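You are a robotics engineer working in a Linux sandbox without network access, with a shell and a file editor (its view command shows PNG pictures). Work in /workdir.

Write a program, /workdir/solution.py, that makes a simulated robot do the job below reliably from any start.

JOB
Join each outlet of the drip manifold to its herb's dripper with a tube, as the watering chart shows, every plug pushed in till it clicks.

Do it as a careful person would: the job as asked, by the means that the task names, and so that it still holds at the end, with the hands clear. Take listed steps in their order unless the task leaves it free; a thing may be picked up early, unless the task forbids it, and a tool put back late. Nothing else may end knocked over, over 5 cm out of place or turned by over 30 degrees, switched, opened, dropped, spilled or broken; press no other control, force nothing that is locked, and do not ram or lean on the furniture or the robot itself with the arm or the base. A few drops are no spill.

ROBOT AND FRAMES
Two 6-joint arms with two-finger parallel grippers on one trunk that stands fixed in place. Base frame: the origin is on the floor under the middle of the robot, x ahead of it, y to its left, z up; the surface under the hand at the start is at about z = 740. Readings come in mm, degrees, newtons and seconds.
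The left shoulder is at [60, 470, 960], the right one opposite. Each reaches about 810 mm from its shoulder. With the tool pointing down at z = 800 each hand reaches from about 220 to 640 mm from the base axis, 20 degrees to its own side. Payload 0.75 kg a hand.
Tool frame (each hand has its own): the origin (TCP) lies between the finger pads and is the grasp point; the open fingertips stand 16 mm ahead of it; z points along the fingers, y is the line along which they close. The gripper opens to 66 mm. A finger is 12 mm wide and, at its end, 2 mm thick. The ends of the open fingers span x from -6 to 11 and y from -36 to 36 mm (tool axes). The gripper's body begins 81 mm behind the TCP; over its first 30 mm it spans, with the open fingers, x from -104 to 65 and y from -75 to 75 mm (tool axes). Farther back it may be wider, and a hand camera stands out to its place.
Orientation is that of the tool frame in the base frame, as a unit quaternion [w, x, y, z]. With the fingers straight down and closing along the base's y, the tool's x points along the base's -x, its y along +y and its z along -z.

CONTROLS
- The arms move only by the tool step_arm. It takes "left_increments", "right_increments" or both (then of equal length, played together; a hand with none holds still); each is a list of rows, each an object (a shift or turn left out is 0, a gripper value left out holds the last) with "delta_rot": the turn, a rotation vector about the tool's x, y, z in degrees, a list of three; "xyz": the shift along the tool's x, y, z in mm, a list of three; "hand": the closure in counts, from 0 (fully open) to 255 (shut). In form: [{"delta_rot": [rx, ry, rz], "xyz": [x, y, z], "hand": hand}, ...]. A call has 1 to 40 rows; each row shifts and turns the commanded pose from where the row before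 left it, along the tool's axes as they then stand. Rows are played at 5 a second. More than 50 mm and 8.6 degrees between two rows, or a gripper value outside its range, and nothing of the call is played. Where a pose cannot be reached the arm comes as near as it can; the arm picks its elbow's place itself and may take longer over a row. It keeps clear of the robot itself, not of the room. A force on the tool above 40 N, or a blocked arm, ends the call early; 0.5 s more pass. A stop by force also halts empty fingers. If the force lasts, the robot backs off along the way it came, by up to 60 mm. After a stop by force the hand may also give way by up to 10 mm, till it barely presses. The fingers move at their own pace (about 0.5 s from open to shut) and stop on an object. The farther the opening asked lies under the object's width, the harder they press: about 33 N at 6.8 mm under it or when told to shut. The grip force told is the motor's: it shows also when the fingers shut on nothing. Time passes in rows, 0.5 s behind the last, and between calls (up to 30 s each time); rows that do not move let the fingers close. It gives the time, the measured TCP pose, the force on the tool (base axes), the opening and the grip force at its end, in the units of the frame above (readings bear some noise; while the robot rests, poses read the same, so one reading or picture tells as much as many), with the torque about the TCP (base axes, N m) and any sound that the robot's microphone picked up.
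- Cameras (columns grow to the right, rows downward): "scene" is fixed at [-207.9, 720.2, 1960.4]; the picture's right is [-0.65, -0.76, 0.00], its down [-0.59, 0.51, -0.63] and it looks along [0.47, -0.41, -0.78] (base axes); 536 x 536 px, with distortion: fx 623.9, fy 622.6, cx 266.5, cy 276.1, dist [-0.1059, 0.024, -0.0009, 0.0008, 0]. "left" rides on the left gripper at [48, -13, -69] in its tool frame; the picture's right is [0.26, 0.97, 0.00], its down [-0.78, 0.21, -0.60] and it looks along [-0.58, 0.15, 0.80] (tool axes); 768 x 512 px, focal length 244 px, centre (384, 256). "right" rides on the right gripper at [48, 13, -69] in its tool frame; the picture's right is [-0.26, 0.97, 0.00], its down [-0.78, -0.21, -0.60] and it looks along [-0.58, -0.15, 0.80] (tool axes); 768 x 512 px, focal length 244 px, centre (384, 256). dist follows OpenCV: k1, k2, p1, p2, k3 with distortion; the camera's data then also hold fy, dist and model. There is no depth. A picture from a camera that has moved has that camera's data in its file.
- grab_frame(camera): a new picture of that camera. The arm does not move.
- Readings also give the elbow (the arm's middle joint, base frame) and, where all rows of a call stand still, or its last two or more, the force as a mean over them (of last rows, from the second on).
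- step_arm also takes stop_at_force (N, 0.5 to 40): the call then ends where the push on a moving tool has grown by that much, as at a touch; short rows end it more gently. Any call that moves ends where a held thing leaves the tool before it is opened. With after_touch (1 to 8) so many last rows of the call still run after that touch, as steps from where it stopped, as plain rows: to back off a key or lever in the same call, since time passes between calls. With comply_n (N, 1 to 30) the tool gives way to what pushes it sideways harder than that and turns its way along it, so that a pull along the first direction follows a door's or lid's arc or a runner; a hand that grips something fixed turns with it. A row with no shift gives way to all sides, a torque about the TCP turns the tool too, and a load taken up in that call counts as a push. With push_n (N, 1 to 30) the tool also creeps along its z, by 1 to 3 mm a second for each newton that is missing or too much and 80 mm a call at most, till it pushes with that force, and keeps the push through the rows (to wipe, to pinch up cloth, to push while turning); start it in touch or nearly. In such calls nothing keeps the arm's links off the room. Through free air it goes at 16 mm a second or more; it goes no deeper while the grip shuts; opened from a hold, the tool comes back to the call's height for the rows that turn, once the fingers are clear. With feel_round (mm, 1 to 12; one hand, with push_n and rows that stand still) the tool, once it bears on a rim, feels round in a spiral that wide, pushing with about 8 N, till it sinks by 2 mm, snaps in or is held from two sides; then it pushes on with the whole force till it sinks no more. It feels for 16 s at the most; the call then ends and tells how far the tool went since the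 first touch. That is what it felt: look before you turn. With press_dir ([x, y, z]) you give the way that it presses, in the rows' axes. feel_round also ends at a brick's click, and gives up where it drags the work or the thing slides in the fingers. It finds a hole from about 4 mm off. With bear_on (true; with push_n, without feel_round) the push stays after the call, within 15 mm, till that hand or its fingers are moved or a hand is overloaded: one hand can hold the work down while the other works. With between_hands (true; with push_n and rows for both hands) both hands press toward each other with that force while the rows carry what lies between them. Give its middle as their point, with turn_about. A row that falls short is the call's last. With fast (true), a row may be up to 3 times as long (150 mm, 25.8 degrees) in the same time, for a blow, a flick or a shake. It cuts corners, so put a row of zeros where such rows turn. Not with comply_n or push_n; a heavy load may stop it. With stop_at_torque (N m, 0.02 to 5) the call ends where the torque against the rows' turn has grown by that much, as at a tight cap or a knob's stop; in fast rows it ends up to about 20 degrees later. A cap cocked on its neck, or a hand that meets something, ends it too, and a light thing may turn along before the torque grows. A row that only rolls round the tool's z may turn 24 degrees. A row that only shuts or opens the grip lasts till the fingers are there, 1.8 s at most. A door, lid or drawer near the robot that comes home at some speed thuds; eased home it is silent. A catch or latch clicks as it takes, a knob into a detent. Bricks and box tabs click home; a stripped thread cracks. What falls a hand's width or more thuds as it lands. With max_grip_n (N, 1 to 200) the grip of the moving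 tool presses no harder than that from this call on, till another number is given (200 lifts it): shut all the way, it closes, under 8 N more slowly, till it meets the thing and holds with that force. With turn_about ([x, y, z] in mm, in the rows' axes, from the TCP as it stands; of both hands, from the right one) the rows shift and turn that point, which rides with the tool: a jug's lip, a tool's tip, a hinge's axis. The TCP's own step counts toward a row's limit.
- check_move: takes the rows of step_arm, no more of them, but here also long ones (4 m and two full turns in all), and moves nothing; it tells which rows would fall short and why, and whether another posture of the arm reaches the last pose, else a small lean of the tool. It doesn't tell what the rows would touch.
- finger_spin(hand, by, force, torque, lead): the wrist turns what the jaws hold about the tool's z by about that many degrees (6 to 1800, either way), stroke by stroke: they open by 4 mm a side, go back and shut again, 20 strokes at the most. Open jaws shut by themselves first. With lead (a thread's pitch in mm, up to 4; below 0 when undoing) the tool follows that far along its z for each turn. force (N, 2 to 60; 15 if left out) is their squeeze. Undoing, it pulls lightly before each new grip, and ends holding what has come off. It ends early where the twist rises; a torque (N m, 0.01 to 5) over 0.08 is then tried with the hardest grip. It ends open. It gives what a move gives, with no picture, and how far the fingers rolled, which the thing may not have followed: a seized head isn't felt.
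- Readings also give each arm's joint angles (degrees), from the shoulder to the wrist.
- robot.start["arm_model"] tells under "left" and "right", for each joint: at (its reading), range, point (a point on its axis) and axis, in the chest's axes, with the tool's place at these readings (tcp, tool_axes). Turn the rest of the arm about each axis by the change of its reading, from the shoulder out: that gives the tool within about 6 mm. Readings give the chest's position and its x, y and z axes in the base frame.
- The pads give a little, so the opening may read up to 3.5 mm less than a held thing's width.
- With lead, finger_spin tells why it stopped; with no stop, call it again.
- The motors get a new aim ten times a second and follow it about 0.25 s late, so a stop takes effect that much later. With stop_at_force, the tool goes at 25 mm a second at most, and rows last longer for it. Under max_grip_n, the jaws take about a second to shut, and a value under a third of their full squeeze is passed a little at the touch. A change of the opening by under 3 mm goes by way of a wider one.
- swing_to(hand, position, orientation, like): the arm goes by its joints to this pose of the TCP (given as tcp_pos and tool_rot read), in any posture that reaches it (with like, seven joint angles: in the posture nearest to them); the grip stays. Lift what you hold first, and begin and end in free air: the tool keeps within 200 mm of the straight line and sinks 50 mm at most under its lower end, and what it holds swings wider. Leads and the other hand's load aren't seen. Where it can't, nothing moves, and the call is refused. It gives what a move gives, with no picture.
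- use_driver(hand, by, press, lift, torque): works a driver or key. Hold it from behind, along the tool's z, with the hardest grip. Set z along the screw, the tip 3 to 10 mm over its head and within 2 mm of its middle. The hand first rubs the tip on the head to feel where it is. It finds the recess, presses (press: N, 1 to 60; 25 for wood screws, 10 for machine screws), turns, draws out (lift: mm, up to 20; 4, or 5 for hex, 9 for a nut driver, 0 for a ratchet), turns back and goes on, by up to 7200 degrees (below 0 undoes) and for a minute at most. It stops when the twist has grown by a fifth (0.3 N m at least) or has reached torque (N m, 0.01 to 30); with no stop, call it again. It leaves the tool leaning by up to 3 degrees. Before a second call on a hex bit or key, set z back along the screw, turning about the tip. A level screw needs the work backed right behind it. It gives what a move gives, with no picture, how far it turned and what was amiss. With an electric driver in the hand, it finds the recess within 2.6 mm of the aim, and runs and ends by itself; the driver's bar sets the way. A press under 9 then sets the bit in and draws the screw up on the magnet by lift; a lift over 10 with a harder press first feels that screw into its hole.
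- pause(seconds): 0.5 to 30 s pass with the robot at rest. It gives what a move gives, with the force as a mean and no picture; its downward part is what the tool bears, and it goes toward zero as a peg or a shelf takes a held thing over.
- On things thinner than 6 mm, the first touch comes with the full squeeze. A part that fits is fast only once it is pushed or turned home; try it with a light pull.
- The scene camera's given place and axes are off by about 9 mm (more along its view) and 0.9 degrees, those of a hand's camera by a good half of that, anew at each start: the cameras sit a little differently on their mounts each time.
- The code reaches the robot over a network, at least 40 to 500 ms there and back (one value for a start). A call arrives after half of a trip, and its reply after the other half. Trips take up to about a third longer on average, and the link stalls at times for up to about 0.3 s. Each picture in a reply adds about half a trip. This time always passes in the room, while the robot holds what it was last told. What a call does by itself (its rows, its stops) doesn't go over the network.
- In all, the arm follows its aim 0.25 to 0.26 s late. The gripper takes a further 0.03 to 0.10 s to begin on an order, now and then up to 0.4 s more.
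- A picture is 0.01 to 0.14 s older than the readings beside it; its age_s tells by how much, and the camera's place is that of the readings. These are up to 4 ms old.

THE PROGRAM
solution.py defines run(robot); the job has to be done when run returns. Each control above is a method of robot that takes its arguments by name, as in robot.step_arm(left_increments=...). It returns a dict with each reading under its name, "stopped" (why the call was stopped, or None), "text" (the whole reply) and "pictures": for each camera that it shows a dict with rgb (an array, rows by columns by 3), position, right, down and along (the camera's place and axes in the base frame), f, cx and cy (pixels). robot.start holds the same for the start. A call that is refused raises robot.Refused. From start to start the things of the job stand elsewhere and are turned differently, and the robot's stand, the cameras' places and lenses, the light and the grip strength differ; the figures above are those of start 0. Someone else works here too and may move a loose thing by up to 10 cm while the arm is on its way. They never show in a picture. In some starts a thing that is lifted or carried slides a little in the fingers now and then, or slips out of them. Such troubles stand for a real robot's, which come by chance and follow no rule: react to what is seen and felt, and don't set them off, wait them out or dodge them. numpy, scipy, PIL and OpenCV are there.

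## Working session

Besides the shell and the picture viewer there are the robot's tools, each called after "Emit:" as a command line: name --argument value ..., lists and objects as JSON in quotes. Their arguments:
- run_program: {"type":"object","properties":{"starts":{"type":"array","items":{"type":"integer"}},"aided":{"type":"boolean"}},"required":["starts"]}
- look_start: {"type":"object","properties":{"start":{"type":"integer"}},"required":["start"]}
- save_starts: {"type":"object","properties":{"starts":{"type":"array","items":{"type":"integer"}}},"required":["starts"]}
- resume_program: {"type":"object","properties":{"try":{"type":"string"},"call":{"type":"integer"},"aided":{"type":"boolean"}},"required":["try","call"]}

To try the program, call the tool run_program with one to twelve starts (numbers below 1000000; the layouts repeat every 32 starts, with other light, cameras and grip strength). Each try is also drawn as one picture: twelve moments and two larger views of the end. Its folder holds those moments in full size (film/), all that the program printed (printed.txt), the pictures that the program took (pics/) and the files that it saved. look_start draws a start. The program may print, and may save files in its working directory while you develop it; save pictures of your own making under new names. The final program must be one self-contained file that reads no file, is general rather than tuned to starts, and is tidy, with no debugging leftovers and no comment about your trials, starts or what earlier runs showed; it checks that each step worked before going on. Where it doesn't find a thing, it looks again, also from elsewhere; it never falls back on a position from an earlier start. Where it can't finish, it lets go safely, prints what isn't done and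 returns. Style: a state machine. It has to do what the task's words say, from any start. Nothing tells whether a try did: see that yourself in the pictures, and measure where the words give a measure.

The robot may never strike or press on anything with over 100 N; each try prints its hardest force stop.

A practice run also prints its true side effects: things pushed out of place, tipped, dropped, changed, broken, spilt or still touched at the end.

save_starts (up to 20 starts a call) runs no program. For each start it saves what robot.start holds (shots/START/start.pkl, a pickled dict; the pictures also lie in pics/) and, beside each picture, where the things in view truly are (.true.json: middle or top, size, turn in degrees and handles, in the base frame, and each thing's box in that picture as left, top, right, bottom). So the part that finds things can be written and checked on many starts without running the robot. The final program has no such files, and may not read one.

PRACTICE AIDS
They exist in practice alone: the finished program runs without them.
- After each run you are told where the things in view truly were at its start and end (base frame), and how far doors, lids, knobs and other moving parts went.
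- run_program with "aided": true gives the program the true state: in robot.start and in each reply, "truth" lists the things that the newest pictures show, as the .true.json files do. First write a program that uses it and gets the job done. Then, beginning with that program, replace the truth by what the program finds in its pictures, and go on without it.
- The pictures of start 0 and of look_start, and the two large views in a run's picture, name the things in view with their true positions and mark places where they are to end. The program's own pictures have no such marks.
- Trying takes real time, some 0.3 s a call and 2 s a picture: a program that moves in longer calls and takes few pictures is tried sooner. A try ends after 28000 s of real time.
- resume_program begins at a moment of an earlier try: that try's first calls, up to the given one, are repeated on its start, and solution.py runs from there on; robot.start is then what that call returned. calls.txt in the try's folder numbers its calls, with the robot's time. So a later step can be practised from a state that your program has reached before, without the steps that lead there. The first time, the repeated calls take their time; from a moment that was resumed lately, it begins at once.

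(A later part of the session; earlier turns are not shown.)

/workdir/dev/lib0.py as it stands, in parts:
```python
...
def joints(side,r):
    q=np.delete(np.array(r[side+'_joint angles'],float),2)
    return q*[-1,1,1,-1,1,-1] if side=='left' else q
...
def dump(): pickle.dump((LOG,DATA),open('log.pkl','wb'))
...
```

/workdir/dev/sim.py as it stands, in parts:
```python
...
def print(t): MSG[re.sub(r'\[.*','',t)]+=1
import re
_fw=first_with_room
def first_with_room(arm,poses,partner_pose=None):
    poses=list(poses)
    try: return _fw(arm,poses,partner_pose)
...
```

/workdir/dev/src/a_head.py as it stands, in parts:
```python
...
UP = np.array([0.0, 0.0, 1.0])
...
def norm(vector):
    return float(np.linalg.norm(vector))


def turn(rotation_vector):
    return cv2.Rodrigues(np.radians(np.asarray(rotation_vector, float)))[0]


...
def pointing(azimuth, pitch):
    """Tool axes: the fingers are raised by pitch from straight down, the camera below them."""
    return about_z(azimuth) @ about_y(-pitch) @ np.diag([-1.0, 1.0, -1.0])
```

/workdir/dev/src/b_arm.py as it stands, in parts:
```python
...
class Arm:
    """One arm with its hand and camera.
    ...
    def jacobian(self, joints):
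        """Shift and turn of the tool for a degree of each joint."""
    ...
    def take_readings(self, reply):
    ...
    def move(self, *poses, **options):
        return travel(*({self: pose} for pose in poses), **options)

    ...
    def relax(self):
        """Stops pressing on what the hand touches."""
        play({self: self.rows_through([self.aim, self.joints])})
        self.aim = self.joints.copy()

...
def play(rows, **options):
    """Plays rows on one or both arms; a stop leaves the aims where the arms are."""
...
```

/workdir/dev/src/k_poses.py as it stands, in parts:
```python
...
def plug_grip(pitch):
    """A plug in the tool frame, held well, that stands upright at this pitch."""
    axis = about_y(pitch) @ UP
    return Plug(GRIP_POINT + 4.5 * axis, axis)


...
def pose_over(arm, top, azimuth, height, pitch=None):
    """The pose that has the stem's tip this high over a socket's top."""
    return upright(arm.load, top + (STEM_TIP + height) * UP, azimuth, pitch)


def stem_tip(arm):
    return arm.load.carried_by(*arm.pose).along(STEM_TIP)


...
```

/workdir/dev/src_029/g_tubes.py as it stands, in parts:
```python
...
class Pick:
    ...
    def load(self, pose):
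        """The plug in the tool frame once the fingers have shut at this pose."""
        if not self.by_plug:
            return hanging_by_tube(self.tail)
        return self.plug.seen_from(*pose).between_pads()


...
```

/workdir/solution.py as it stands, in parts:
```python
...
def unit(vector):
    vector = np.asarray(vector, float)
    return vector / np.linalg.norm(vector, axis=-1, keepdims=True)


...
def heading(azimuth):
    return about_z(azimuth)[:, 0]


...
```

View /workdir/runs/031_start0/film.png

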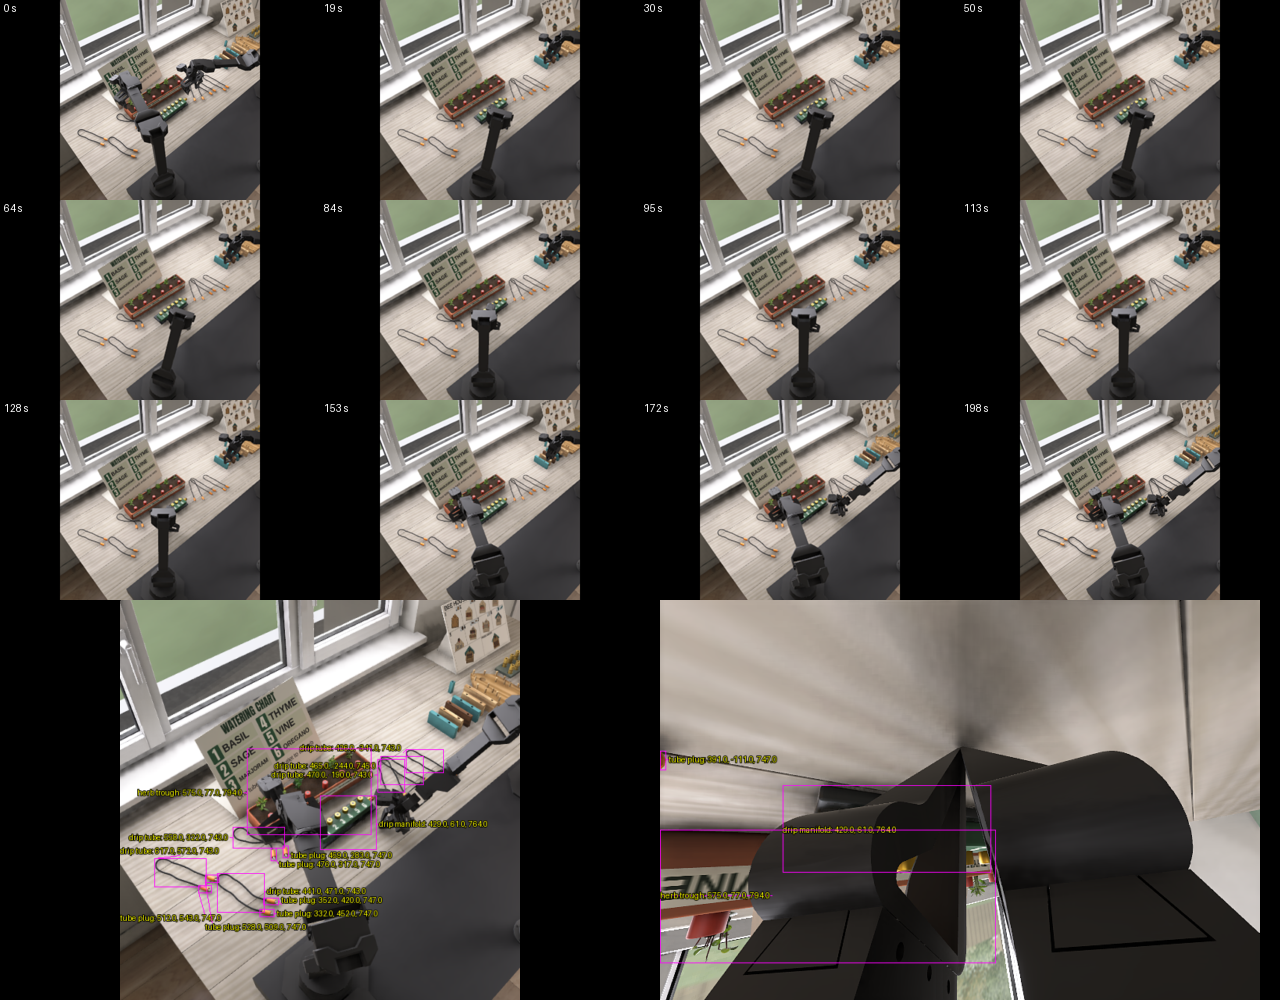

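```bash
cd /workdir/dev; cat src/a_head.py src/b_arm.py src/c_picture.py > ../solution.py; cat >> ../solution.py <<'EOF'

import pickle
def run(robot):
    L, R = Arm(robot, 'left'), Arm(robot, 'right'); L.partner, R.partner = R, L
    D = []
    def note(a, tag, stopped=None):
        r = robot.pause(seconds=0.7); a.take_readings(r)
        D.append(dict(side=a.side, tag=tag, stopped=stopped, aim=a.aim.copy(), q=a.joints.copy(), F=r[a.side + '_wrist_force'], M=r[a.side + '_moment'], J=a.jacobian(a.joints)))
        pickle.dump(D, open('k.pkl', 'wb'))
    R.move((np.array([340., -300, 1030]), pointing(15, 15)))
    a = L; play({a: [{'hand': 255}]})
    for (x, y), az, pitch in [((350, 130), -10, 30), ((340, 170), -70, 20)]:
        ax = pointing(az, pitch); P = np.array([x, y, 754.])
        a.move((P + 120 * UP, ax)); a.move((P + 35 * UP, ax), step=10)
        a.move((P - 15 * UP, ax), step=2, touching=True, stop_at_force=10); a.relax(); P = a.position; ax = a.axes; note(a, 'touch')
        for d in ((0, 0, -4), (0, 0, -8), (0, 0, -13), (4, 0, -13), (-4, 0, -13), (-9, 0, -13), (-4, 5, -13), (-4, -5, -13), (-3, 0, -8)):
            r = a.move((P + d, ax), step=3, touching=True); note(a, d, r['stopped'])
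        for w in ((3, 0, 0), (-3, 0, 0), (0, 3, 0), (0, -3, 0), (0, 0, 5), (0, 0, -5)):
            r = a.move((P + [-3, 0, -10], turn(w) @ ax), step=3, touching=True); note(a, w, r['stopped'])
        a.move((P + 120 * UP, ax), touching=True, step=15)
EOF
python -m py_compile ../solution.py
```

```text
(no output)
```

Emit:
run_program --starts '[17]' --aided true

```text
start 17: the program ran to its end; ended at 137 s after 74 calls; force stops 4, the hardest at 48 N; side effects: none; picture: runs/032_start17/film.png
truly, at the start (base frame, mm): drip tube middle [466.0, 291.0, 743.0]; tube plug middle [359.0, 312.0, 747.0], turned -91.0 degrees; tube plug middle [359.0, 274.0, 747.0], turned -91.0 degrees; drip tube middle [497.0, 411.0, 743.0]; tube plug middle [410.0, 478.0, 747.0], turned -118.0 degrees; tube plug middle [392.0, 444.0, 747.0], turned -118.0 degrees; drip tube middle [483.0, 581.0, 743.0]; tube plug middle [382.0, 620.0, 747.0], turned -101.0 degrees; tube plug middle [374.0, 583.0, 747.0], turned -101.0 degrees; drip tube middle [551.0, -129.0, 743.0]; tube plug middle [444.0, -129.0, 747.0], turned -77.0 degrees; tube plug middle [447.0, -166.0, 747.0], turned -82.0 degrees; drip tube middle [452.0, -133.0, 745.0]; tube plug middle [346.0, -111.0, 747.0], turned -91.0 degrees; tube plug middle [344.0, -156.0, 747.0], turned -87.0 degrees; drip tube middle [450.0, -350.0, 743.0]
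truly, at the end (base frame, mm): drip tube middle [466.0, 291.0, 743.0]; tube plug middle [359.0, 312.0, 747.0], turned -91.0 degrees; tube plug middle [359.0, 274.0, 747.0], turned -91.0 degrees; drip tube middle [497.0, 411.0, 743.0]; tube plug middle [410.0, 478.0, 747.0], turned -118.0 degrees; tube plug middle [392.0, 444.0, 747.0], turned -118.0 degrees; drip tube middle [483.0, 581.0, 743.0]; tube plug middle [382.0, 620.0, 747.0], turned -101.0 degrees; tube plug middle [374.0, 583.0, 747.0], turned -101.0 degrees; drip tube middle [551.0, -129.0, 743.0]; tube plug middle [444.0, -129.0, 747.0], turned -77.0 degrees; tube plug middle [447.0, -166.0, 747.0], turned -82.0 degrees; drip tube middle [452.0, -133.0, 745.0]; tube plug middle [346.0, -111.0, 747.0], turned -91.0 degrees; tube plug middle [344.0, -156.0, 747.0], turned -87.0 degrees; drip tube middle [450.0, -350.0, 743.0]
```

```bash
cd /workdir/dev; cat > t14.py <<'EOF'
import pickle,numpy as np
np.set_printoptions(precision=2,suppress=True,linewidth=170)
D=pickle.load(open('../runs/032_start17/k.pkl','rb')); T=[];E=[]
for d in D:
    J=d['J'].copy(); J[:3]*=1e-3*180/np.pi
    tau=-J.T@np.r_[d['F'],d['M']]; e=d['aim']-d['q']; T.append(tau); E.append(e)
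    if len(T)<17: print(d['tag'],bool(d['stopped']),np.array(d['F']),e,tau)
T=np.array(T);E=np.array(E)
for k in range(6):
    w=np.polyfit(T[:,k],E[:,k],1); print(k,'deg/Nm',w,'res',(E[:,k]-np.polyval(w,T[:,k])).std().round(3),'range',np.ptp(T[:,k]).round(2))
EOF
python t14.py
```

```text
touch False [-1.   0.5  1. ] [ 0.02  0.01  0.01 -0.07  0.12 -0.01] [ 0.11  0.19 -0.23  0.11 -0.11  0.05]
(0, 0, -4) False [-5.2  5.4 15. ] [ 0.08  1.14 -0.02 -0.85 -0.02  0.71] [ 0.16  5.04  0.25 -0.03 -0.96 -0.01]
(0, 0, -8) False [-9.4 10.2 21.5] [ 0.16  1.73 -0.48 -0.82 -0.52  0.33] [ 0.34  6.6  -0.95  0.03 -1.6  -0.15]
(0, 0, -13) True [ 0.8 -2.3 -0.3] [ 0.05 -0.   -0.02 -0.05 -0.18  0.16] [ 0.42  0.4   0.98 -0.1   0.42  0.03]
(4, 0, -13) False [-12.4   9.1  25.4] [ 1.14  2.39 -0.63 -0.08 -1.    0.02] [ 1.55  8.24 -0.28  0.13 -1.38 -0.05]
(-4, 0, -13) False [ 0.6  1.  17.5] [-0.33  2.03  0.8  -0.41 -0.84 -0.27] [-0.53  7.71  3.86 -0.79 -0.89 -0.02]
(-9, 0, -13) False [ 6.9 -4.1 12.6] [-0.95  1.81  1.29 -0.66 -0.76 -0.73] [-1.21  7.12  5.99 -1.15 -0.37  0.04]
(-4, 5, -13) False [ 4.9 -5.7 12.8] [ 0.34  1.84  1.15 -1.26 -0.37  0.41] [-0.08  7.31  6.23 -0.99  0.09  0.1 ]
(-4, -5, -13) False [-5.4 10.2 21.1] [-0.53  2.24 -0.43 -0.52 -0.85  0.21] [-1.14  6.99 -0.04 -0.16 -2.03 -0.04]
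(-3, 0, -8) False [ 4.1 -4.3 11.3] [ 0.17  1.28  1.01 -0.87 -0.48  0.48] [-0.21  6.27  5.14 -0.86  0.06  0.07]
(3, 0, 0) False [ 0.   0.5 11.8] [-0.32  1.7  -0.06 -1.09  0.09  0.71] [-0.08  5.24  2.6  -0.58 -0.36 -0.03]
(-3, 0, 0) False [ 4.6 -6.2  3.3] [-0.04  0.48  0.63 -0.37 -0.22 -0.12] [ 0.23  3.09  4.11 -0.61  0.43  0.02]
(0, 3, 0) False [-4.2  5.2 16.2] [ 0.21  1.74 -0.14 -0.36 -0.31  0.21] [-0.05  5.81  0.92 -0.22 -0.88 -0.05]
(0, -3, 0) False [-2.6  2.  18.3] [-0.03  1.77  0.58 -0.36 -0.8  -0.32] [ 0.34  7.42  2.84 -0.57 -0.92 -0.03]
(0, 0, 5) False [-6.3  5.6 18.8] [ 0.48  1.69 -0.08 -0.69 -0.78  0.66] [ 0.56  6.66  0.87 -0.19 -1.12 -0.04]
(0, 0, -5) False [ 2.5 -3.5  5.8] [ 0.21  0.53  0.6   0.26 -0.59 -0.55] [ 0.13  3.43  3.17 -0.46  0.15  0.02]
0 deg/Nm [ 0.66 -0.01] res 0.2 range 3.19
1 deg/Nm [ 0.26 -0.03] res 0.232 range 11.72
2 deg/Nm [ 0.22 -0.11] res 0.208 range 9.44
3 deg/Nm [ 0.73 -0.02] res 0.558 range 1.52
4 deg/Nm [ 0.35 -0.04] res 0.331 range 2.77
5 deg/Nm [-0.63  0.04] res 0.572 range 0.26
```

```bash
cd /workdir/dev; cat src/[a-k]_*.py > ../solution.py; cat >> ../solution.py <<'EOF'

import pickle
def run(robot):
    L, R = Arm(robot, 'left'), Arm(robot, 'right'); L.partner, R.partner = R, L
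    D = []; g = np.random.default_rng(int(abs(L.joints[0]) * 1000))
    R.move((np.array([340., -300, 1030]), pointing(15, 15)))
    for a, kinds in ((L, [((430, 70), 0, 63), ((520, 180), -60, 57)]), (R, [((520, -40), 60, 57)])):
        if a is R: L.move((np.array([340., 350, 1030]), pointing(-15, 15)))
        for (x, y), az, pitch in kinds:
            a.load = plug_grip(pitch)
            for n in range(12):
                top = np.array([x, y, 900.]) + g.uniform(-1, 1, 3) * [20, 60, 0]; scheme = n % 4; res = []
                a.move(pose_over(a, top - 45 * heading(az), az, 60, 40), step=25)
                a.move(pose_over(a, top - 10 * heading(az), az, 28, 55), step=15)
                rad = unit((top - a.shoulder) * [1, 1, 0]); tan = np.cross(UP, rad); tan *= np.sign(tan @ heading(az)) if az == 0 else 1
                stages = [[(12, 0), (7, 0), (3, 0)], [(16, 6), (11, 4), (7, 2), (3, 0)], [(18, 10), (10, 5), (3, 0)], [(14, 0), (10, 0), (6, 0), (3, 0)]][scheme]
                for h, s in stages + [(0, 0)]:
                    a.move(pose_over(a, top - s * tan, az, h), step=6)
                    e = stem_tip(a) - (top - s * tan + h * UP); res.append([e @ rad, e @ tan, e[2]])
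                D.append((a.side, az, scheme, np.array(res))); pickle.dump(D, open('p.pkl', 'wb'))
EOF
python -m py_compile ../solution.py
```

```text
(no output)
```

Emit:
run_program --starts '[0,2,17]' --aided true

```text
start 0: the program ran to its end; ended at 328 s after 236 calls; force stops 0; side effects: none; picture: runs/033_start0/film.png
truly, at the start (base frame, mm): drip tube middle [558.0, 322.0, 743.0]; tube plug middle [476.0, 317.0, 747.0], turned -117.0 degrees; tube plug middle [459.0, 283.0, 747.0], turned -117.0 degrees; drip tube middle [441.0, 471.0, 743.0]; tube plug middle [332.0, 452.0, 747.0], turned -57.0 degrees; tube plug middle [352.0, 420.0, 747.0], turned -57.0 degrees; drip tube middle [617.0, 572.0, 743.0]; tube plug middle [512.0, 543.0, 747.0], turned -64.0 degrees; tube plug middle [528.0, 509.0, 747.0], turned -64.0 degrees; drip tube middle [470.0, -190.0, 743.0]; tube plug middle [391.0, -111.0, 747.0], turned -124.0 degrees; tube plug middle [362.0, -163.0, 747.0], turned -116.0 degrees; drip tube middle [465.0, -244.0, 745.0]; tube plug middle [357.0, -236.0, 747.0], turned -85.0 degrees; tube plug middle [359.0, -277.0, 747.0], turned -80.0 degrees; drip tube middle [426.0, -341.0, 743.0]
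truly, at the end (base frame, mm): drip tube middle [558.0, 322.0, 743.0]; tube plug middle [476.0, 317.0, 747.0], turned -117.0 degrees; tube plug middle [459.0, 283.0, 747.0], turned -117.0 degrees; drip tube middle [441.0, 471.0, 743.0]; tube plug middle [332.0, 452.0, 747.0], turned -57.0 degrees; tube plug middle [352.0, 420.0, 747.0], turned -57.0 degrees; drip tube middle [617.0, 572.0, 743.0]; tube plug middle [512.0, 543.0, 747.0], turned -64.0 degrees; tube plug middle [528.0, 509.0, 747.0], turned -64.0 degrees; drip tube middle [470.0, -190.0, 743.0]; tube plug middle [391.0, -111.0, 747.0], turned -124.0 degrees; tube plug middle [362.0, -163.0, 747.0], turned -116.0 degrees; drip tube middle [465.0, -244.0, 745.0]; tube plug middle [357.0, -236.0, 747.0], turned -85.0 degrees; tube plug middle [359.0, -277.0, 747.0], turned -80.0 degrees; drip tube middle [426.0, -341.0, 743.0]

start 2: the program ran to its end; ended at 309 s after 236 calls; force stops 0; side effects: none; picture: runs/033_start2/film.png
truly, at the start (base frame, mm): drip tube middle [536.0, 374.0, 743.0]; tube plug middle [425.0, 378.0, 747.0], turned -59.0 degrees; tube plug middle [444.0, 346.0, 747.0], turned -59.0 degrees; drip tube middle [652.0, 401.0, 743.0]; tube plug middle [550.0, 439.0, 747.0], turned -101.0 degrees; tube plug middle [543.0, 402.0, 747.0], turned -101.0 degrees; drip tube middle [446.0, 426.0, 743.0]; tube plug middle [353.0, 464.0, 747.0], turned -118.0 degrees; tube plug middle [335.0, 431.0, 747.0], turned -118.0 degrees; drip tube middle [473.0, -128.0, 770.0]; tube plug middle [389.0, -70.0, 747.0], turned -104.0 degrees; tube plug middle [378.0, -107.0, 747.0], turned -105.0 degrees; drip tube middle [579.0, -223.0, 743.0]; tube plug middle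 [478.0, -262.0, 747.0], turned -59.0 degrees; tube plug middle [497.0, -294.0, 747.0], turned -59.0 degrees; drip tube middle [410.0, -360.0, 743.0]
truly, at the end (base frame, mm): drip tube middle [536.0, 374.0, 743.0]; tube plug middle [425.0, 378.0, 747.0], turned -59.0 degrees; tube plug middle [444.0, 346.0, 747.0], turned -59.0 degrees; drip tube middle [652.0, 401.0, 743.0]; tube plug middle [550.0, 439.0, 747.0], turned -101.0 degrees; tube plug middle [543.0, 402.0, 747.0], turned -101.0 degrees; drip tube middle [446.0, 426.0, 743.0]; tube plug middle [353.0, 464.0, 747.0], turned -118.0 degrees; tube plug middle [335.0, 431.0, 747.0], turned -118.0 degrees; drip tube middle [473.0, -128.0, 770.0]; tube plug middle [389.0, -70.0, 747.0], turned -104.0 degrees; tube plug middle [378.0, -107.0, 747.0], turned -105.0 degrees; drip tube middle [579.0, -223.0, 743.0]; tube plug middle [478.0, -262.0, 747.0], turned -59.0 degrees; drip tube middle [410.0, -360.0, 743.0]; tube plug middle [301.0, -364.0, 747.0], turned -78.0 degrees

start 17: the program ran to its end; ended at 372 s after 236 calls; force stops 0; side effects: none; picture: runs/033_start17/film.png
truly, at the start (base frame, mm): drip tube middle [466.0, 291.0, 743.0]; tube plug middle [359.0, 312.0, 747.0], turned -91.0 degrees; tube plug middle [359.0, 274.0, 747.0], turned -91.0 degrees; drip tube middle [497.0, 411.0, 743.0]; tube plug middle [410.0, 478.0, 747.0], turned -118.0 degrees; tube plug middle [392.0, 444.0, 747.0], turned -118.0 degrees; drip tube middle [483.0, 581.0, 743.0]; tube plug middle [382.0, 620.0, 747.0], turned -101.0 degrees; tube plug middle [374.0, 583.0, 747.0], turned -101.0 degrees; drip tube middle [551.0, -129.0, 743.0]; tube plug middle [444.0, -129.0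, 747.0], turned -77.0 degrees; tube plug middle [447.0, -166.0, 747.0], turned -82.0 degrees; drip tube middle [452.0, -133.0, 745.0]; tube plug middle [346.0, -111.0, 747.0], turned -91.0 degrees; tube plug middle [344.0, -156.0, 747.0], turned -87.0 degrees; drip tube middle [450.0, -350.0, 743.0]
truly, at the end (base frame, mm): drip tube middle [466.0, 291.0, 743.0]; tube plug middle [359.0, 312.0, 747.0], turned -91.0 degrees; tube plug middle [359.0, 274.0, 747.0], turned -91.0 degrees; drip tube middle [497.0, 411.0, 743.0]; tube plug middle [410.0, 478.0, 747.0], turned -118.0 degrees; tube plug middle [392.0, 444.0, 747.0], turned -118.0 degrees; drip tube middle [483.0, 581.0, 743.0]; tube plug middle [382.0, 620.0, 747.0], turned -101.0 degrees; tube plug middle [374.0, 583.0, 747.0], turned -101.0 degrees; drip tube middle [551.0, -129.0, 743.0]; tube plug middle [444.0, -129.0, 747.0], turned -77.0 degrees; tube plug middle [447.0, -166.0, 747.0], turned -82.0 degrees; drip tube middle [452.0, -133.0, 745.0]; tube plug middle [346.0, -111.0, 747.0], turned -91.0 degrees; tube plug middle [344.0, -156.0, 747.0], turned -87.0 degrees; drip tube middle [450.0, -350.0, 743.0]
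```

```bash
cd /workdir/dev; cat > t15.py <<'EOF'
import pickle,numpy as np,glob,sys
np.set_printoptions(precision=2,suppress=True,linewidth=170)
D=[d for f in glob.glob(f'../runs/{sys.argv[1]}_start*/p.pkl') for d in pickle.load(open(f,'rb'))]
for sc in sorted({d[2] for d in D}):
  for az in (0,-60,60):
    A=np.array([d[3] for d in D if d[2]==sc and d[1]==az])
    print(sc,az,len(A),'|'.join(f'{A[:,k].mean(0)}±{A[:,k].std(0)}' for k in (0,-2,-1)),'max',np.linalg.norm(A[:,-1,:2],axis=1).max().round(1))
EOF
python t15.py 033
```

```text
0 0 9 [0.13 0.98 0.42]±[0.67 1.23 0.58]|[-0.23  0.43 -0.39]±[0.52 0.78 1.02]|[-0.06 -0.21  0.35]±[0.57 0.44 0.79] max 1.5
0 -60 9 [ 0.18  0.6  -0.02]±[0.75 0.58 0.77]|[ 0.07 -0.43  0.02]±[0.59 0.81 0.85]|[-0.28 -0.75 -0.53]±[0.65 0.6  0.89] max 1.9
0 60 9 [ 0.01 -0.72 -0.45]±[0.51 0.43 0.64]|[0.17 0.9  0.45]±[0.63 0.51 0.69]|[-0.2   0.79 -0.24]±[0.46 0.81 0.76] max 2.0
1 0 9 [0.29 0.87 0.19]±[0.2  0.67 0.38]|[0.06 0.07 0.24]±[0.43 0.61 0.38]|[-0.3   0.41 -0.38]±[0.5  0.47 0.58] max 1.6
1 -60 9 [0.34 0.24 0.05]±[0.76 0.45 0.58]|[-0.31  0.27 -0.43]±[0.49 0.7  0.92]|[0.5  0.74 0.33]±[0.67 0.97 0.95] max 3.0
1 60 9 [-0.    0.67 -0.73]±[0.55 0.63 0.69]|[ 0.21 -0.07  0.13]±[0.84 0.51 1.26]|[-0.18  0.26  0.14]±[0.45 0.56 0.29] max 1.4
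2 0 9 [0.33 1.12 0.14]±[0.5  1.05 0.42]|[ 0.26  0.11 -0.09]±[0.48 0.52 0.43]|[-0.32  0.22 -0.72]±[0.61 0.84 0.84] max 2.1
2 -60 9 [0.67 0.32 0.17]±[0.41 0.7  0.67]|[ 0.09 -0.15  0.09]±[0.92 1.06 1.43]|[-0.12  0.75 -0.42]±[0.42 0.59 0.45] max 1.5
2 60 9 [-0.49  0.58 -0.8 ]±[0.64 0.83 0.69]|[ 0.26 -0.18  0.17]±[0.41 0.71 0.63]|[-0.26  0.35 -0.73]±[0.67 0.94 0.77] max 2.3
3 0 9 [0.33 0.87 0.33]±[0.59 0.75 0.55]|[0.07 0.07 0.28]±[0.75 0.38 1.41]|[-0.01  0.23 -0.06]±[0.56 0.71 0.98] max 1.6
3 -60 9 [0.34 0.62 0.14]±[0.51 0.31 0.68]|[ 0.14 -0.23 -0.3 ]±[0.48 1.17 0.78]|[-0.09 -0.28  0.01]±[0.29 0.94 1.03] max 1.6
3 60 9 [-0.42 -0.54 -0.55]±[0.48 0.53 1.06]|[-0.05  0.24  0.33]±[0.52 1.   0.56]|[-0.07  0.02 -0.42]±[0.58 0.86 0.6 ] max 1.7
```

```bash
cd /workdir/dev; wc -l src/*.py; cat mk.sh; cat src/a_head.py src/b_arm.py
```

```text
    86 src/a_head.py
   245 src/b_arm.py
   148 src/c_picture.py
   180 src/d_sockets.py
   285 src/e_plugs.py
   106 src/f_chart.py
   186 src/g_tubes.py
    79 src/h_rows.py
   210 src/k_poses.py
   476 src/m_job.py
    97 src/z_dev.py
  2098 total
#!/bin/bash
# mk.sh [final | RUN CALL]
cd /workdir
if [ "$1" = final ]; then cat dev/src/[a-y]_*.py > solution.py
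else cat dev/src/[a-z]_*.py > solution.py; [ -n "$1" ] && sed -i "s/^RESUME = None/RESUME = ('$1', $2)/" solution.py; fi
python -m py_compile solution.py && wc -l solution.py
"""Joins each outlet of the drip manifold to its herb's dripper, as the chart shows.

The hands share the work on a tube. One picks it up at one end and lets the other plug hang,
where the second hand takes it. That plug goes into the dripper while the other end is held
up; then the left hand pushes the other plug into the outlet.

Lengths are in mm, angles in degrees, forces in newtons; places are in the base frame.
"""
from dataclasses import dataclass, field, replace
from enum import Enum, auto
from itertools import combinations, product

import cv2
import numpy as np
from scipy.optimize import least_squares, linear_sum_assignment, minimize
from scipy.spatial.distance import cdist
from scipy.spatial.transform import Rotation

TABLE_Z = 740.0
UP = np.array([0.0, 0.0, 1.0])


class Setback(Exception):
    """A step did not have the result that it should have had."""


class Tangle(Setback):
    """A hand has more than one tube."""


class Moved(Setback):
    """A socket is not where it was."""


# ---------------------------------------------------------------------------------- geometry

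def unit(vector):
    vector = np.asarray(vector, float)
    return vector / np.linalg.norm(vector, axis=-1, keepdims=True)


def norm(vector):
    return float(np.linalg.norm(vector))


def turn(rotation_vector):
    return cv2.Rodrigues(np.radians(np.asarray(rotation_vector, float)))[0]


def turn_of(matrix):
    return np.degrees(Rotation.from_matrix(matrix).as_rotvec())


def about_y(angle):
    c, s = np.cos(np.radians(angle)), np.sin(np.radians(angle))
    return np.array([[c, 0, s], [0, 1, 0], [-s, 0, c]])


def about_z(angle):
    c, s = np.cos(np.radians(angle)), np.sin(np.radians(angle))
    return np.array([[c, -s, 0], [s, c, 0], [0, 0, 1]])


def heading(azimuth):
    return about_z(azimuth)[:, 0]


def azimuth_of(vector):
    return float(np.degrees(np.arctan2(vector[1], vector[0])))


def angle_between(a, b):
    return float(np.degrees(np.arccos(np.clip(unit(a) @ unit(b), -1, 1))))


def aligning(a, b):
    """The smallest rotation that takes direction a to direction b."""
    axis = np.cross(a, b)
    return turn(axis / max(norm(axis), 1e-9) * angle_between(a, b))


def pointing(azimuth, pitch):
    """Tool axes: the fingers are raised by pitch from straight down, the camera below them."""
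    return about_z(azimuth) @ about_y(-pitch) @ np.diag([-1.0, 1.0, -1.0])


# -------------------------------------------------------------------------------------- arms

UPPER_ARM, ELBOW_OFFSET, FOREARM, HAND = 305.9, 11.31, 300.0, 199.8
JOINT_LOW = np.array([-170, -100, 5, -165, 5, -167.0])
JOINT_HIGH = np.array([170, 67, 170, 165, 119, 167.0])
DEAD_BAND = np.array([0.27, 0.66, 0.38, 0.15, 0.15, 0.15])
FINGER_TIP, PAD_MIDDLE, FULL_OPENING = 16.0, 2.5, 66.0
LEAST_WRIST_BEND, MOST_WRIST_ROLL = 14.0, 145.0
TUBE_OPENING, PLUG_OPENING = (1.2, 6.0), (10.0, 14.5)


class Arm:
    """One arm with its hand and camera.

    joints is what the motors read, offsets what they are off by, and aim what they were last
    told; position and axes are the best knowledge of the true tool pose. load is the pose, in
    the tool frame, of the plug that is held: by itself (by_plug) or by the tube behind it.
    """

    def __init__(self, robot, side):
        self.robot, self.side, self.partner = robot, side, None
        self.sign = 1 if side == "left" else -1
        self.shoulder = np.array([60.0, 470.0 * self.sign, 960.0])
        self.offsets = np.zeros(6)
        self.tool_shift = np.zeros(3)
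        self.colour_gains = np.ones(3, np.float32)
        self.load, self.by_plug, self.clicked = None, False, False
        position, axes = self.take_readings(robot.start)
        self.aim = self.joints.copy()
        camera = robot.start["pictures"][side]
        self.told_mount = (axes.T @ (np.array(camera["position"]) - position),
                           axes.T @ camera_axes(camera))
        self.mount = self.told_mount

    def forward(self, joints):
        waist = about_z(joints[0])
        forearm = waist @ about_y(joints[1] + joints[2])
        axes = forearm @ about_z(joints[3]) @ about_y(joints[4]) @ about_z(joints[5])
        elbow = self.shoulder + UPPER_ARM * (waist @ about_y(joints[1] + ELBOW_OFFSET))[:, 2]
        return elbow + FOREARM * forearm[:, 2] + HAND * axes[:, 2], axes

    def true_pose(self, joints):
        position, axes = self.forward(joints + self.offsets)
        return position + axes @ self.tool_shift, axes

    def solution(self, position, axes):
        """The joint readings at which the tool truly has this pose, or None.

        The wrist is always bent the same way, since the arm cannot be led through its straight posture.
        """
        wrist = position - axes @ (self.tool_shift + [0, 0, HAND]) - self.shoulder
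        span = norm(wrist)
        if not 150 < span < UPPER_ARM + FOREARM - 4:
            return None
        lean = np.degrees(np.arctan2(np.hypot(wrist[0], wrist[1]), wrist[2]))
        upper, fore = (np.degrees(np.arccos((a * a + span * span - b * b) / (2 * a * span)))
                       for a, b in ((UPPER_ARM, FOREARM), (FOREARM, UPPER_ARM)))
        rest = (about_z(azimuth_of(wrist)) @ about_y(lean + fore)).T @ axes
        joints = np.array([azimuth_of(wrist), lean - upper - ELBOW_OFFSET, upper + fore + ELBOW_OFFSET,
                           azimuth_of(rest[:, 2]), angle_between(rest[:, 2], UP),
                           azimuth_of([-rest[2, 0], rest[2, 1]])]) - self.offsets
        return joints if (joints > JOINT_LOW).all() and (joints < JOINT_HIGH).all() else None

    def reaches(self, position, axes):
        return self.solution(position, axes) is not None

    def reaches_easily(self, position, axes):
        """Whether the wrist also has room to move on from this pose."""
        joints = self.solution(position, axes)
        return joints is not None and joints[4] > LEAST_WRIST_BEND and abs(joints[3]) < MOST_WRIST_ROLL

    def eased(self, position, axes):
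        """The nearest pose in easy reach: with the fingers lowered or raised, or nearer the shoulder."""
        level, inward = unit(np.cross(UP, position - self.shoulder)), unit(self.shoulder - position)
        for dip, back in sorted(product((0, 8, 16, 24, 32, 45, -10, -20), range(0, 121, 15)),
                                key=lambda change: abs(change[0]) + change[1]):
            pose = position + back * inward, turn(dip * level) @ axes
            if self.reaches_easily(*pose):
                return pose
        raise Setback(f"the {self.side} arm does not get near {np.round(position)}")

    def route(self, start, position, axes):
        """Joint readings that lead to this pose: the wrist turns evenly, the tool's point goes straight."""
        goal, first = self.solution(position, axes), self.true_pose(start)[0]
        if goal is None:
            raise Setback(f"the {self.side} arm does not reach {np.round(position)}")
        count = int(max(norm(position - first) / 70, np.abs(goal - start).max() / 25)) + 1
        way = []
        for share in np.arange(1, count) / count:
            joints = start + share * (goal - start)
            for _ in range(3):
                rates = self.jacobian(joints)[:3, :3]
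                miss = first + share * (position - first) - self.true_pose(joints)[0]
                joints[:3] += np.linalg.solve(rates.T @ rates + 0.3 * np.eye(3), rates.T @ miss)
            way.append(np.clip(joints, JOINT_LOW, JOINT_HIGH))
        return way + [goal]

    def jacobian(self, joints):
        """Shift and turn of the tool for a degree of each joint."""
        position, axes = self.forward(joints)
        columns = []
        for step in 0.01 * np.eye(6):
            moved, turned = self.forward(joints + step)
            spin = turned @ axes.T
            columns.append(np.r_[moved - position,
                                 np.degrees([spin[2, 1], spin[0, 2], spin[1, 0]])])
        return np.array(columns).T / 0.01

    def _matched(self, joints, position, axes):
        """The coarse joint readings, trimmed to agree with the finer pose reading."""
        model_position, model_axes = self.forward(joints)
        miss = np.r_[position - model_position, turn_of(axes @ model_axes.T)]
        weight = np.array([5, 5, 5, 12, 12, 12.0])
        system = np.vstack([self.jacobian(joints) * weight[:, None], 3 * np.eye(6)])
        return joints + np.linalg.lstsq(system, np.r_[miss * weight, np.zeros(6)], rcond=None)[0]

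    def take_readings(self, reply):
        w, x, y, z = reply[self.side + "_tool_rot"]
        axes = Rotation.from_quat([x, y, z, w]).as_matrix()
        position = np.array(reply[self.side + "_tcp_pos"], float)
        joints = np.delete(np.array(reply[self.side + "_joint angles"], float), 2)
        joints *= [self.sign * -1, 1, 1, self.sign * -1, 1, self.sign * -1]
        self.joints = self._matched(joints, position, axes)
        self.opening = float(reply[self.side + "_gripper_width"])
        return position, axes

    @property
    def position(self):
        return self.true_pose(self.joints)[0]

    @property
    def axes(self):
        return self.true_pose(self.joints)[1]

    @property
    def pose(self):
        return self.true_pose(self.joints)

    def look(self):
        camera = self.robot.grab_frame(camera=self.side)["pictures"][self.side]
        axes = camera_axes(camera) @ self.told_mount[1].T
        position = np.array(camera["position"]) - axes @ self.told_mount[0]
        self.joints = self._matched(self.joints, position, axes)
        return Picture(self, camera)

    def rows_through(self, way):
        poses = [self.forward(joints) for joints in way]
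        return [{"xyz": (axes.T @ (next_position - position)).tolist(),
                 "delta_rot": turn_of(axes.T @ next_axes).tolist()}
                for (position, axes), (next_position, next_axes) in zip(poses, poses[1:])]

    def row_counts(self, way, step):
        """How many rows it takes to get to each point of the way."""
        counts, pieces = [0], 4
        for start, goal in zip(way, way[1:]):
            sizes = [max(norm(row["xyz"]) / step, norm(row["delta_rot"]) / 6.5)
                     for row in self.rows_through(np.linspace(start, goal, pieces + 1))]
            counts.append(counts[-1] + max(pieces * max(sizes), np.abs(goal - start).max() / 10, 0.01))
        return counts

    def move(self, *poses, **options):
        return travel(*({self: pose} for pose in poses), **options)

    def settle(self, position, axes, tolerance, step=15):
        """Moves to a pose and makes up for what friction leaves over; gives the miss that remains."""
        for _ in range(4):
            self.move((position, axes), step=step)
            miss = norm((self.position - position) * [1, 1, 0.6])
            if miss < tolerance:
                break
        return miss

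    def relax(self):
        """Stops pressing on what the hand touches."""
        play({self: self.rows_through([self.aim, self.joints])})
        self.aim = self.joints.copy()

    def open_to(self, opening):
        self.load = None
        play({self: [{"hand": round(255 * (1 - opening / FULL_OPENING))}]})

    def rest(self, seconds):
        reply = self.robot.pause(seconds=seconds)
        self.take_readings(reply)
        self.partner.take_readings(reply)

    @property
    def holds(self):
        """Whether the fingers are still as far apart as the load needs."""
        low, high = PLUG_OPENING if self.by_plug else TUBE_OPENING
        return self.load is not None and low < self.opening < high


def play(rows, **options):
    """Plays rows on one or both arms; a stop leaves the aims where the arms are."""
    first_arm = next(iter(rows))
    for first in range(0, max(map(len, rows.values())), 40):
        reply = first_arm.robot.step_arm(**{arm.side + "_increments": own[first:first + 40]
                                            for arm, own in rows.items()}, **options)
        first_arm.take_readings(reply)
        first_arm.partner.take_readings(reply)
        first_arm.clicked |= "snap" in str(reply.get("heard"))
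        if reply["stopped"]:
            for arm in rows:
                arm.aim = arm.joints.copy()
            break
    return reply


def travel(*legs, step=40, touching=False, **options):
    """Moves through the legs, each of which gives a tool pose for the arms that move in it.

    Each joint is aimed beyond its goal by what friction holds it back. What it misses all the
    same corrects the aim, unless the hand is meant to end up touching something.
    """
    arms = {arm for leg in legs for arm in leg}
    aims = {arm: arm.aim for arm in arms}
    goals = {arm: arm.joints for arm in arms}
    gains = {arm: np.zeros(6) for arm in arms}
    rows = {arm: [] for arm in arms}
    for leg in legs:
        ways = {arm: [aims[arm]] for arm in arms}
        for arm, pose in leg.items():
            for joints in arm.route(goals[arm], *pose):
                goals[arm], change = joints, joints - goals[arm]
                aims[arm] = np.where(np.abs(change) > 0.1, joints + DEAD_BAND * np.sign(change), aims[arm])
                gains[arm] = np.maximum(gains[arm], np.interp(np.abs(change), (0.1, 0.11, 5), (0, 0.7, 1)))
                ways[arm].append(aims[arm])
        counts = {arm: arm.row_counts(ways[arm], step) for arm in arms}
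        total = int(max(own[-1] for own in counts.values())) + 1
        for arm in arms:
            moments = np.linspace(0, counts[arm][-1], total + 1)
            rows[arm] += arm.rows_through(np.transpose([np.interp(moments, counts[arm], joint)
                                                        for joint in np.transpose(ways[arm])]))
    for arm in arms:
        arm.aim = aims[arm]
    reply = play(rows, **options)
    if reply["stopped"] and not touching:
        raise Setback(f"a move was stopped: {reply['stopped']}")
    if not touching:
        for arm in arms:
            arm.aim = arm.aim + gains[arm] * (arm.joints - goals[arm])
    return reply
```

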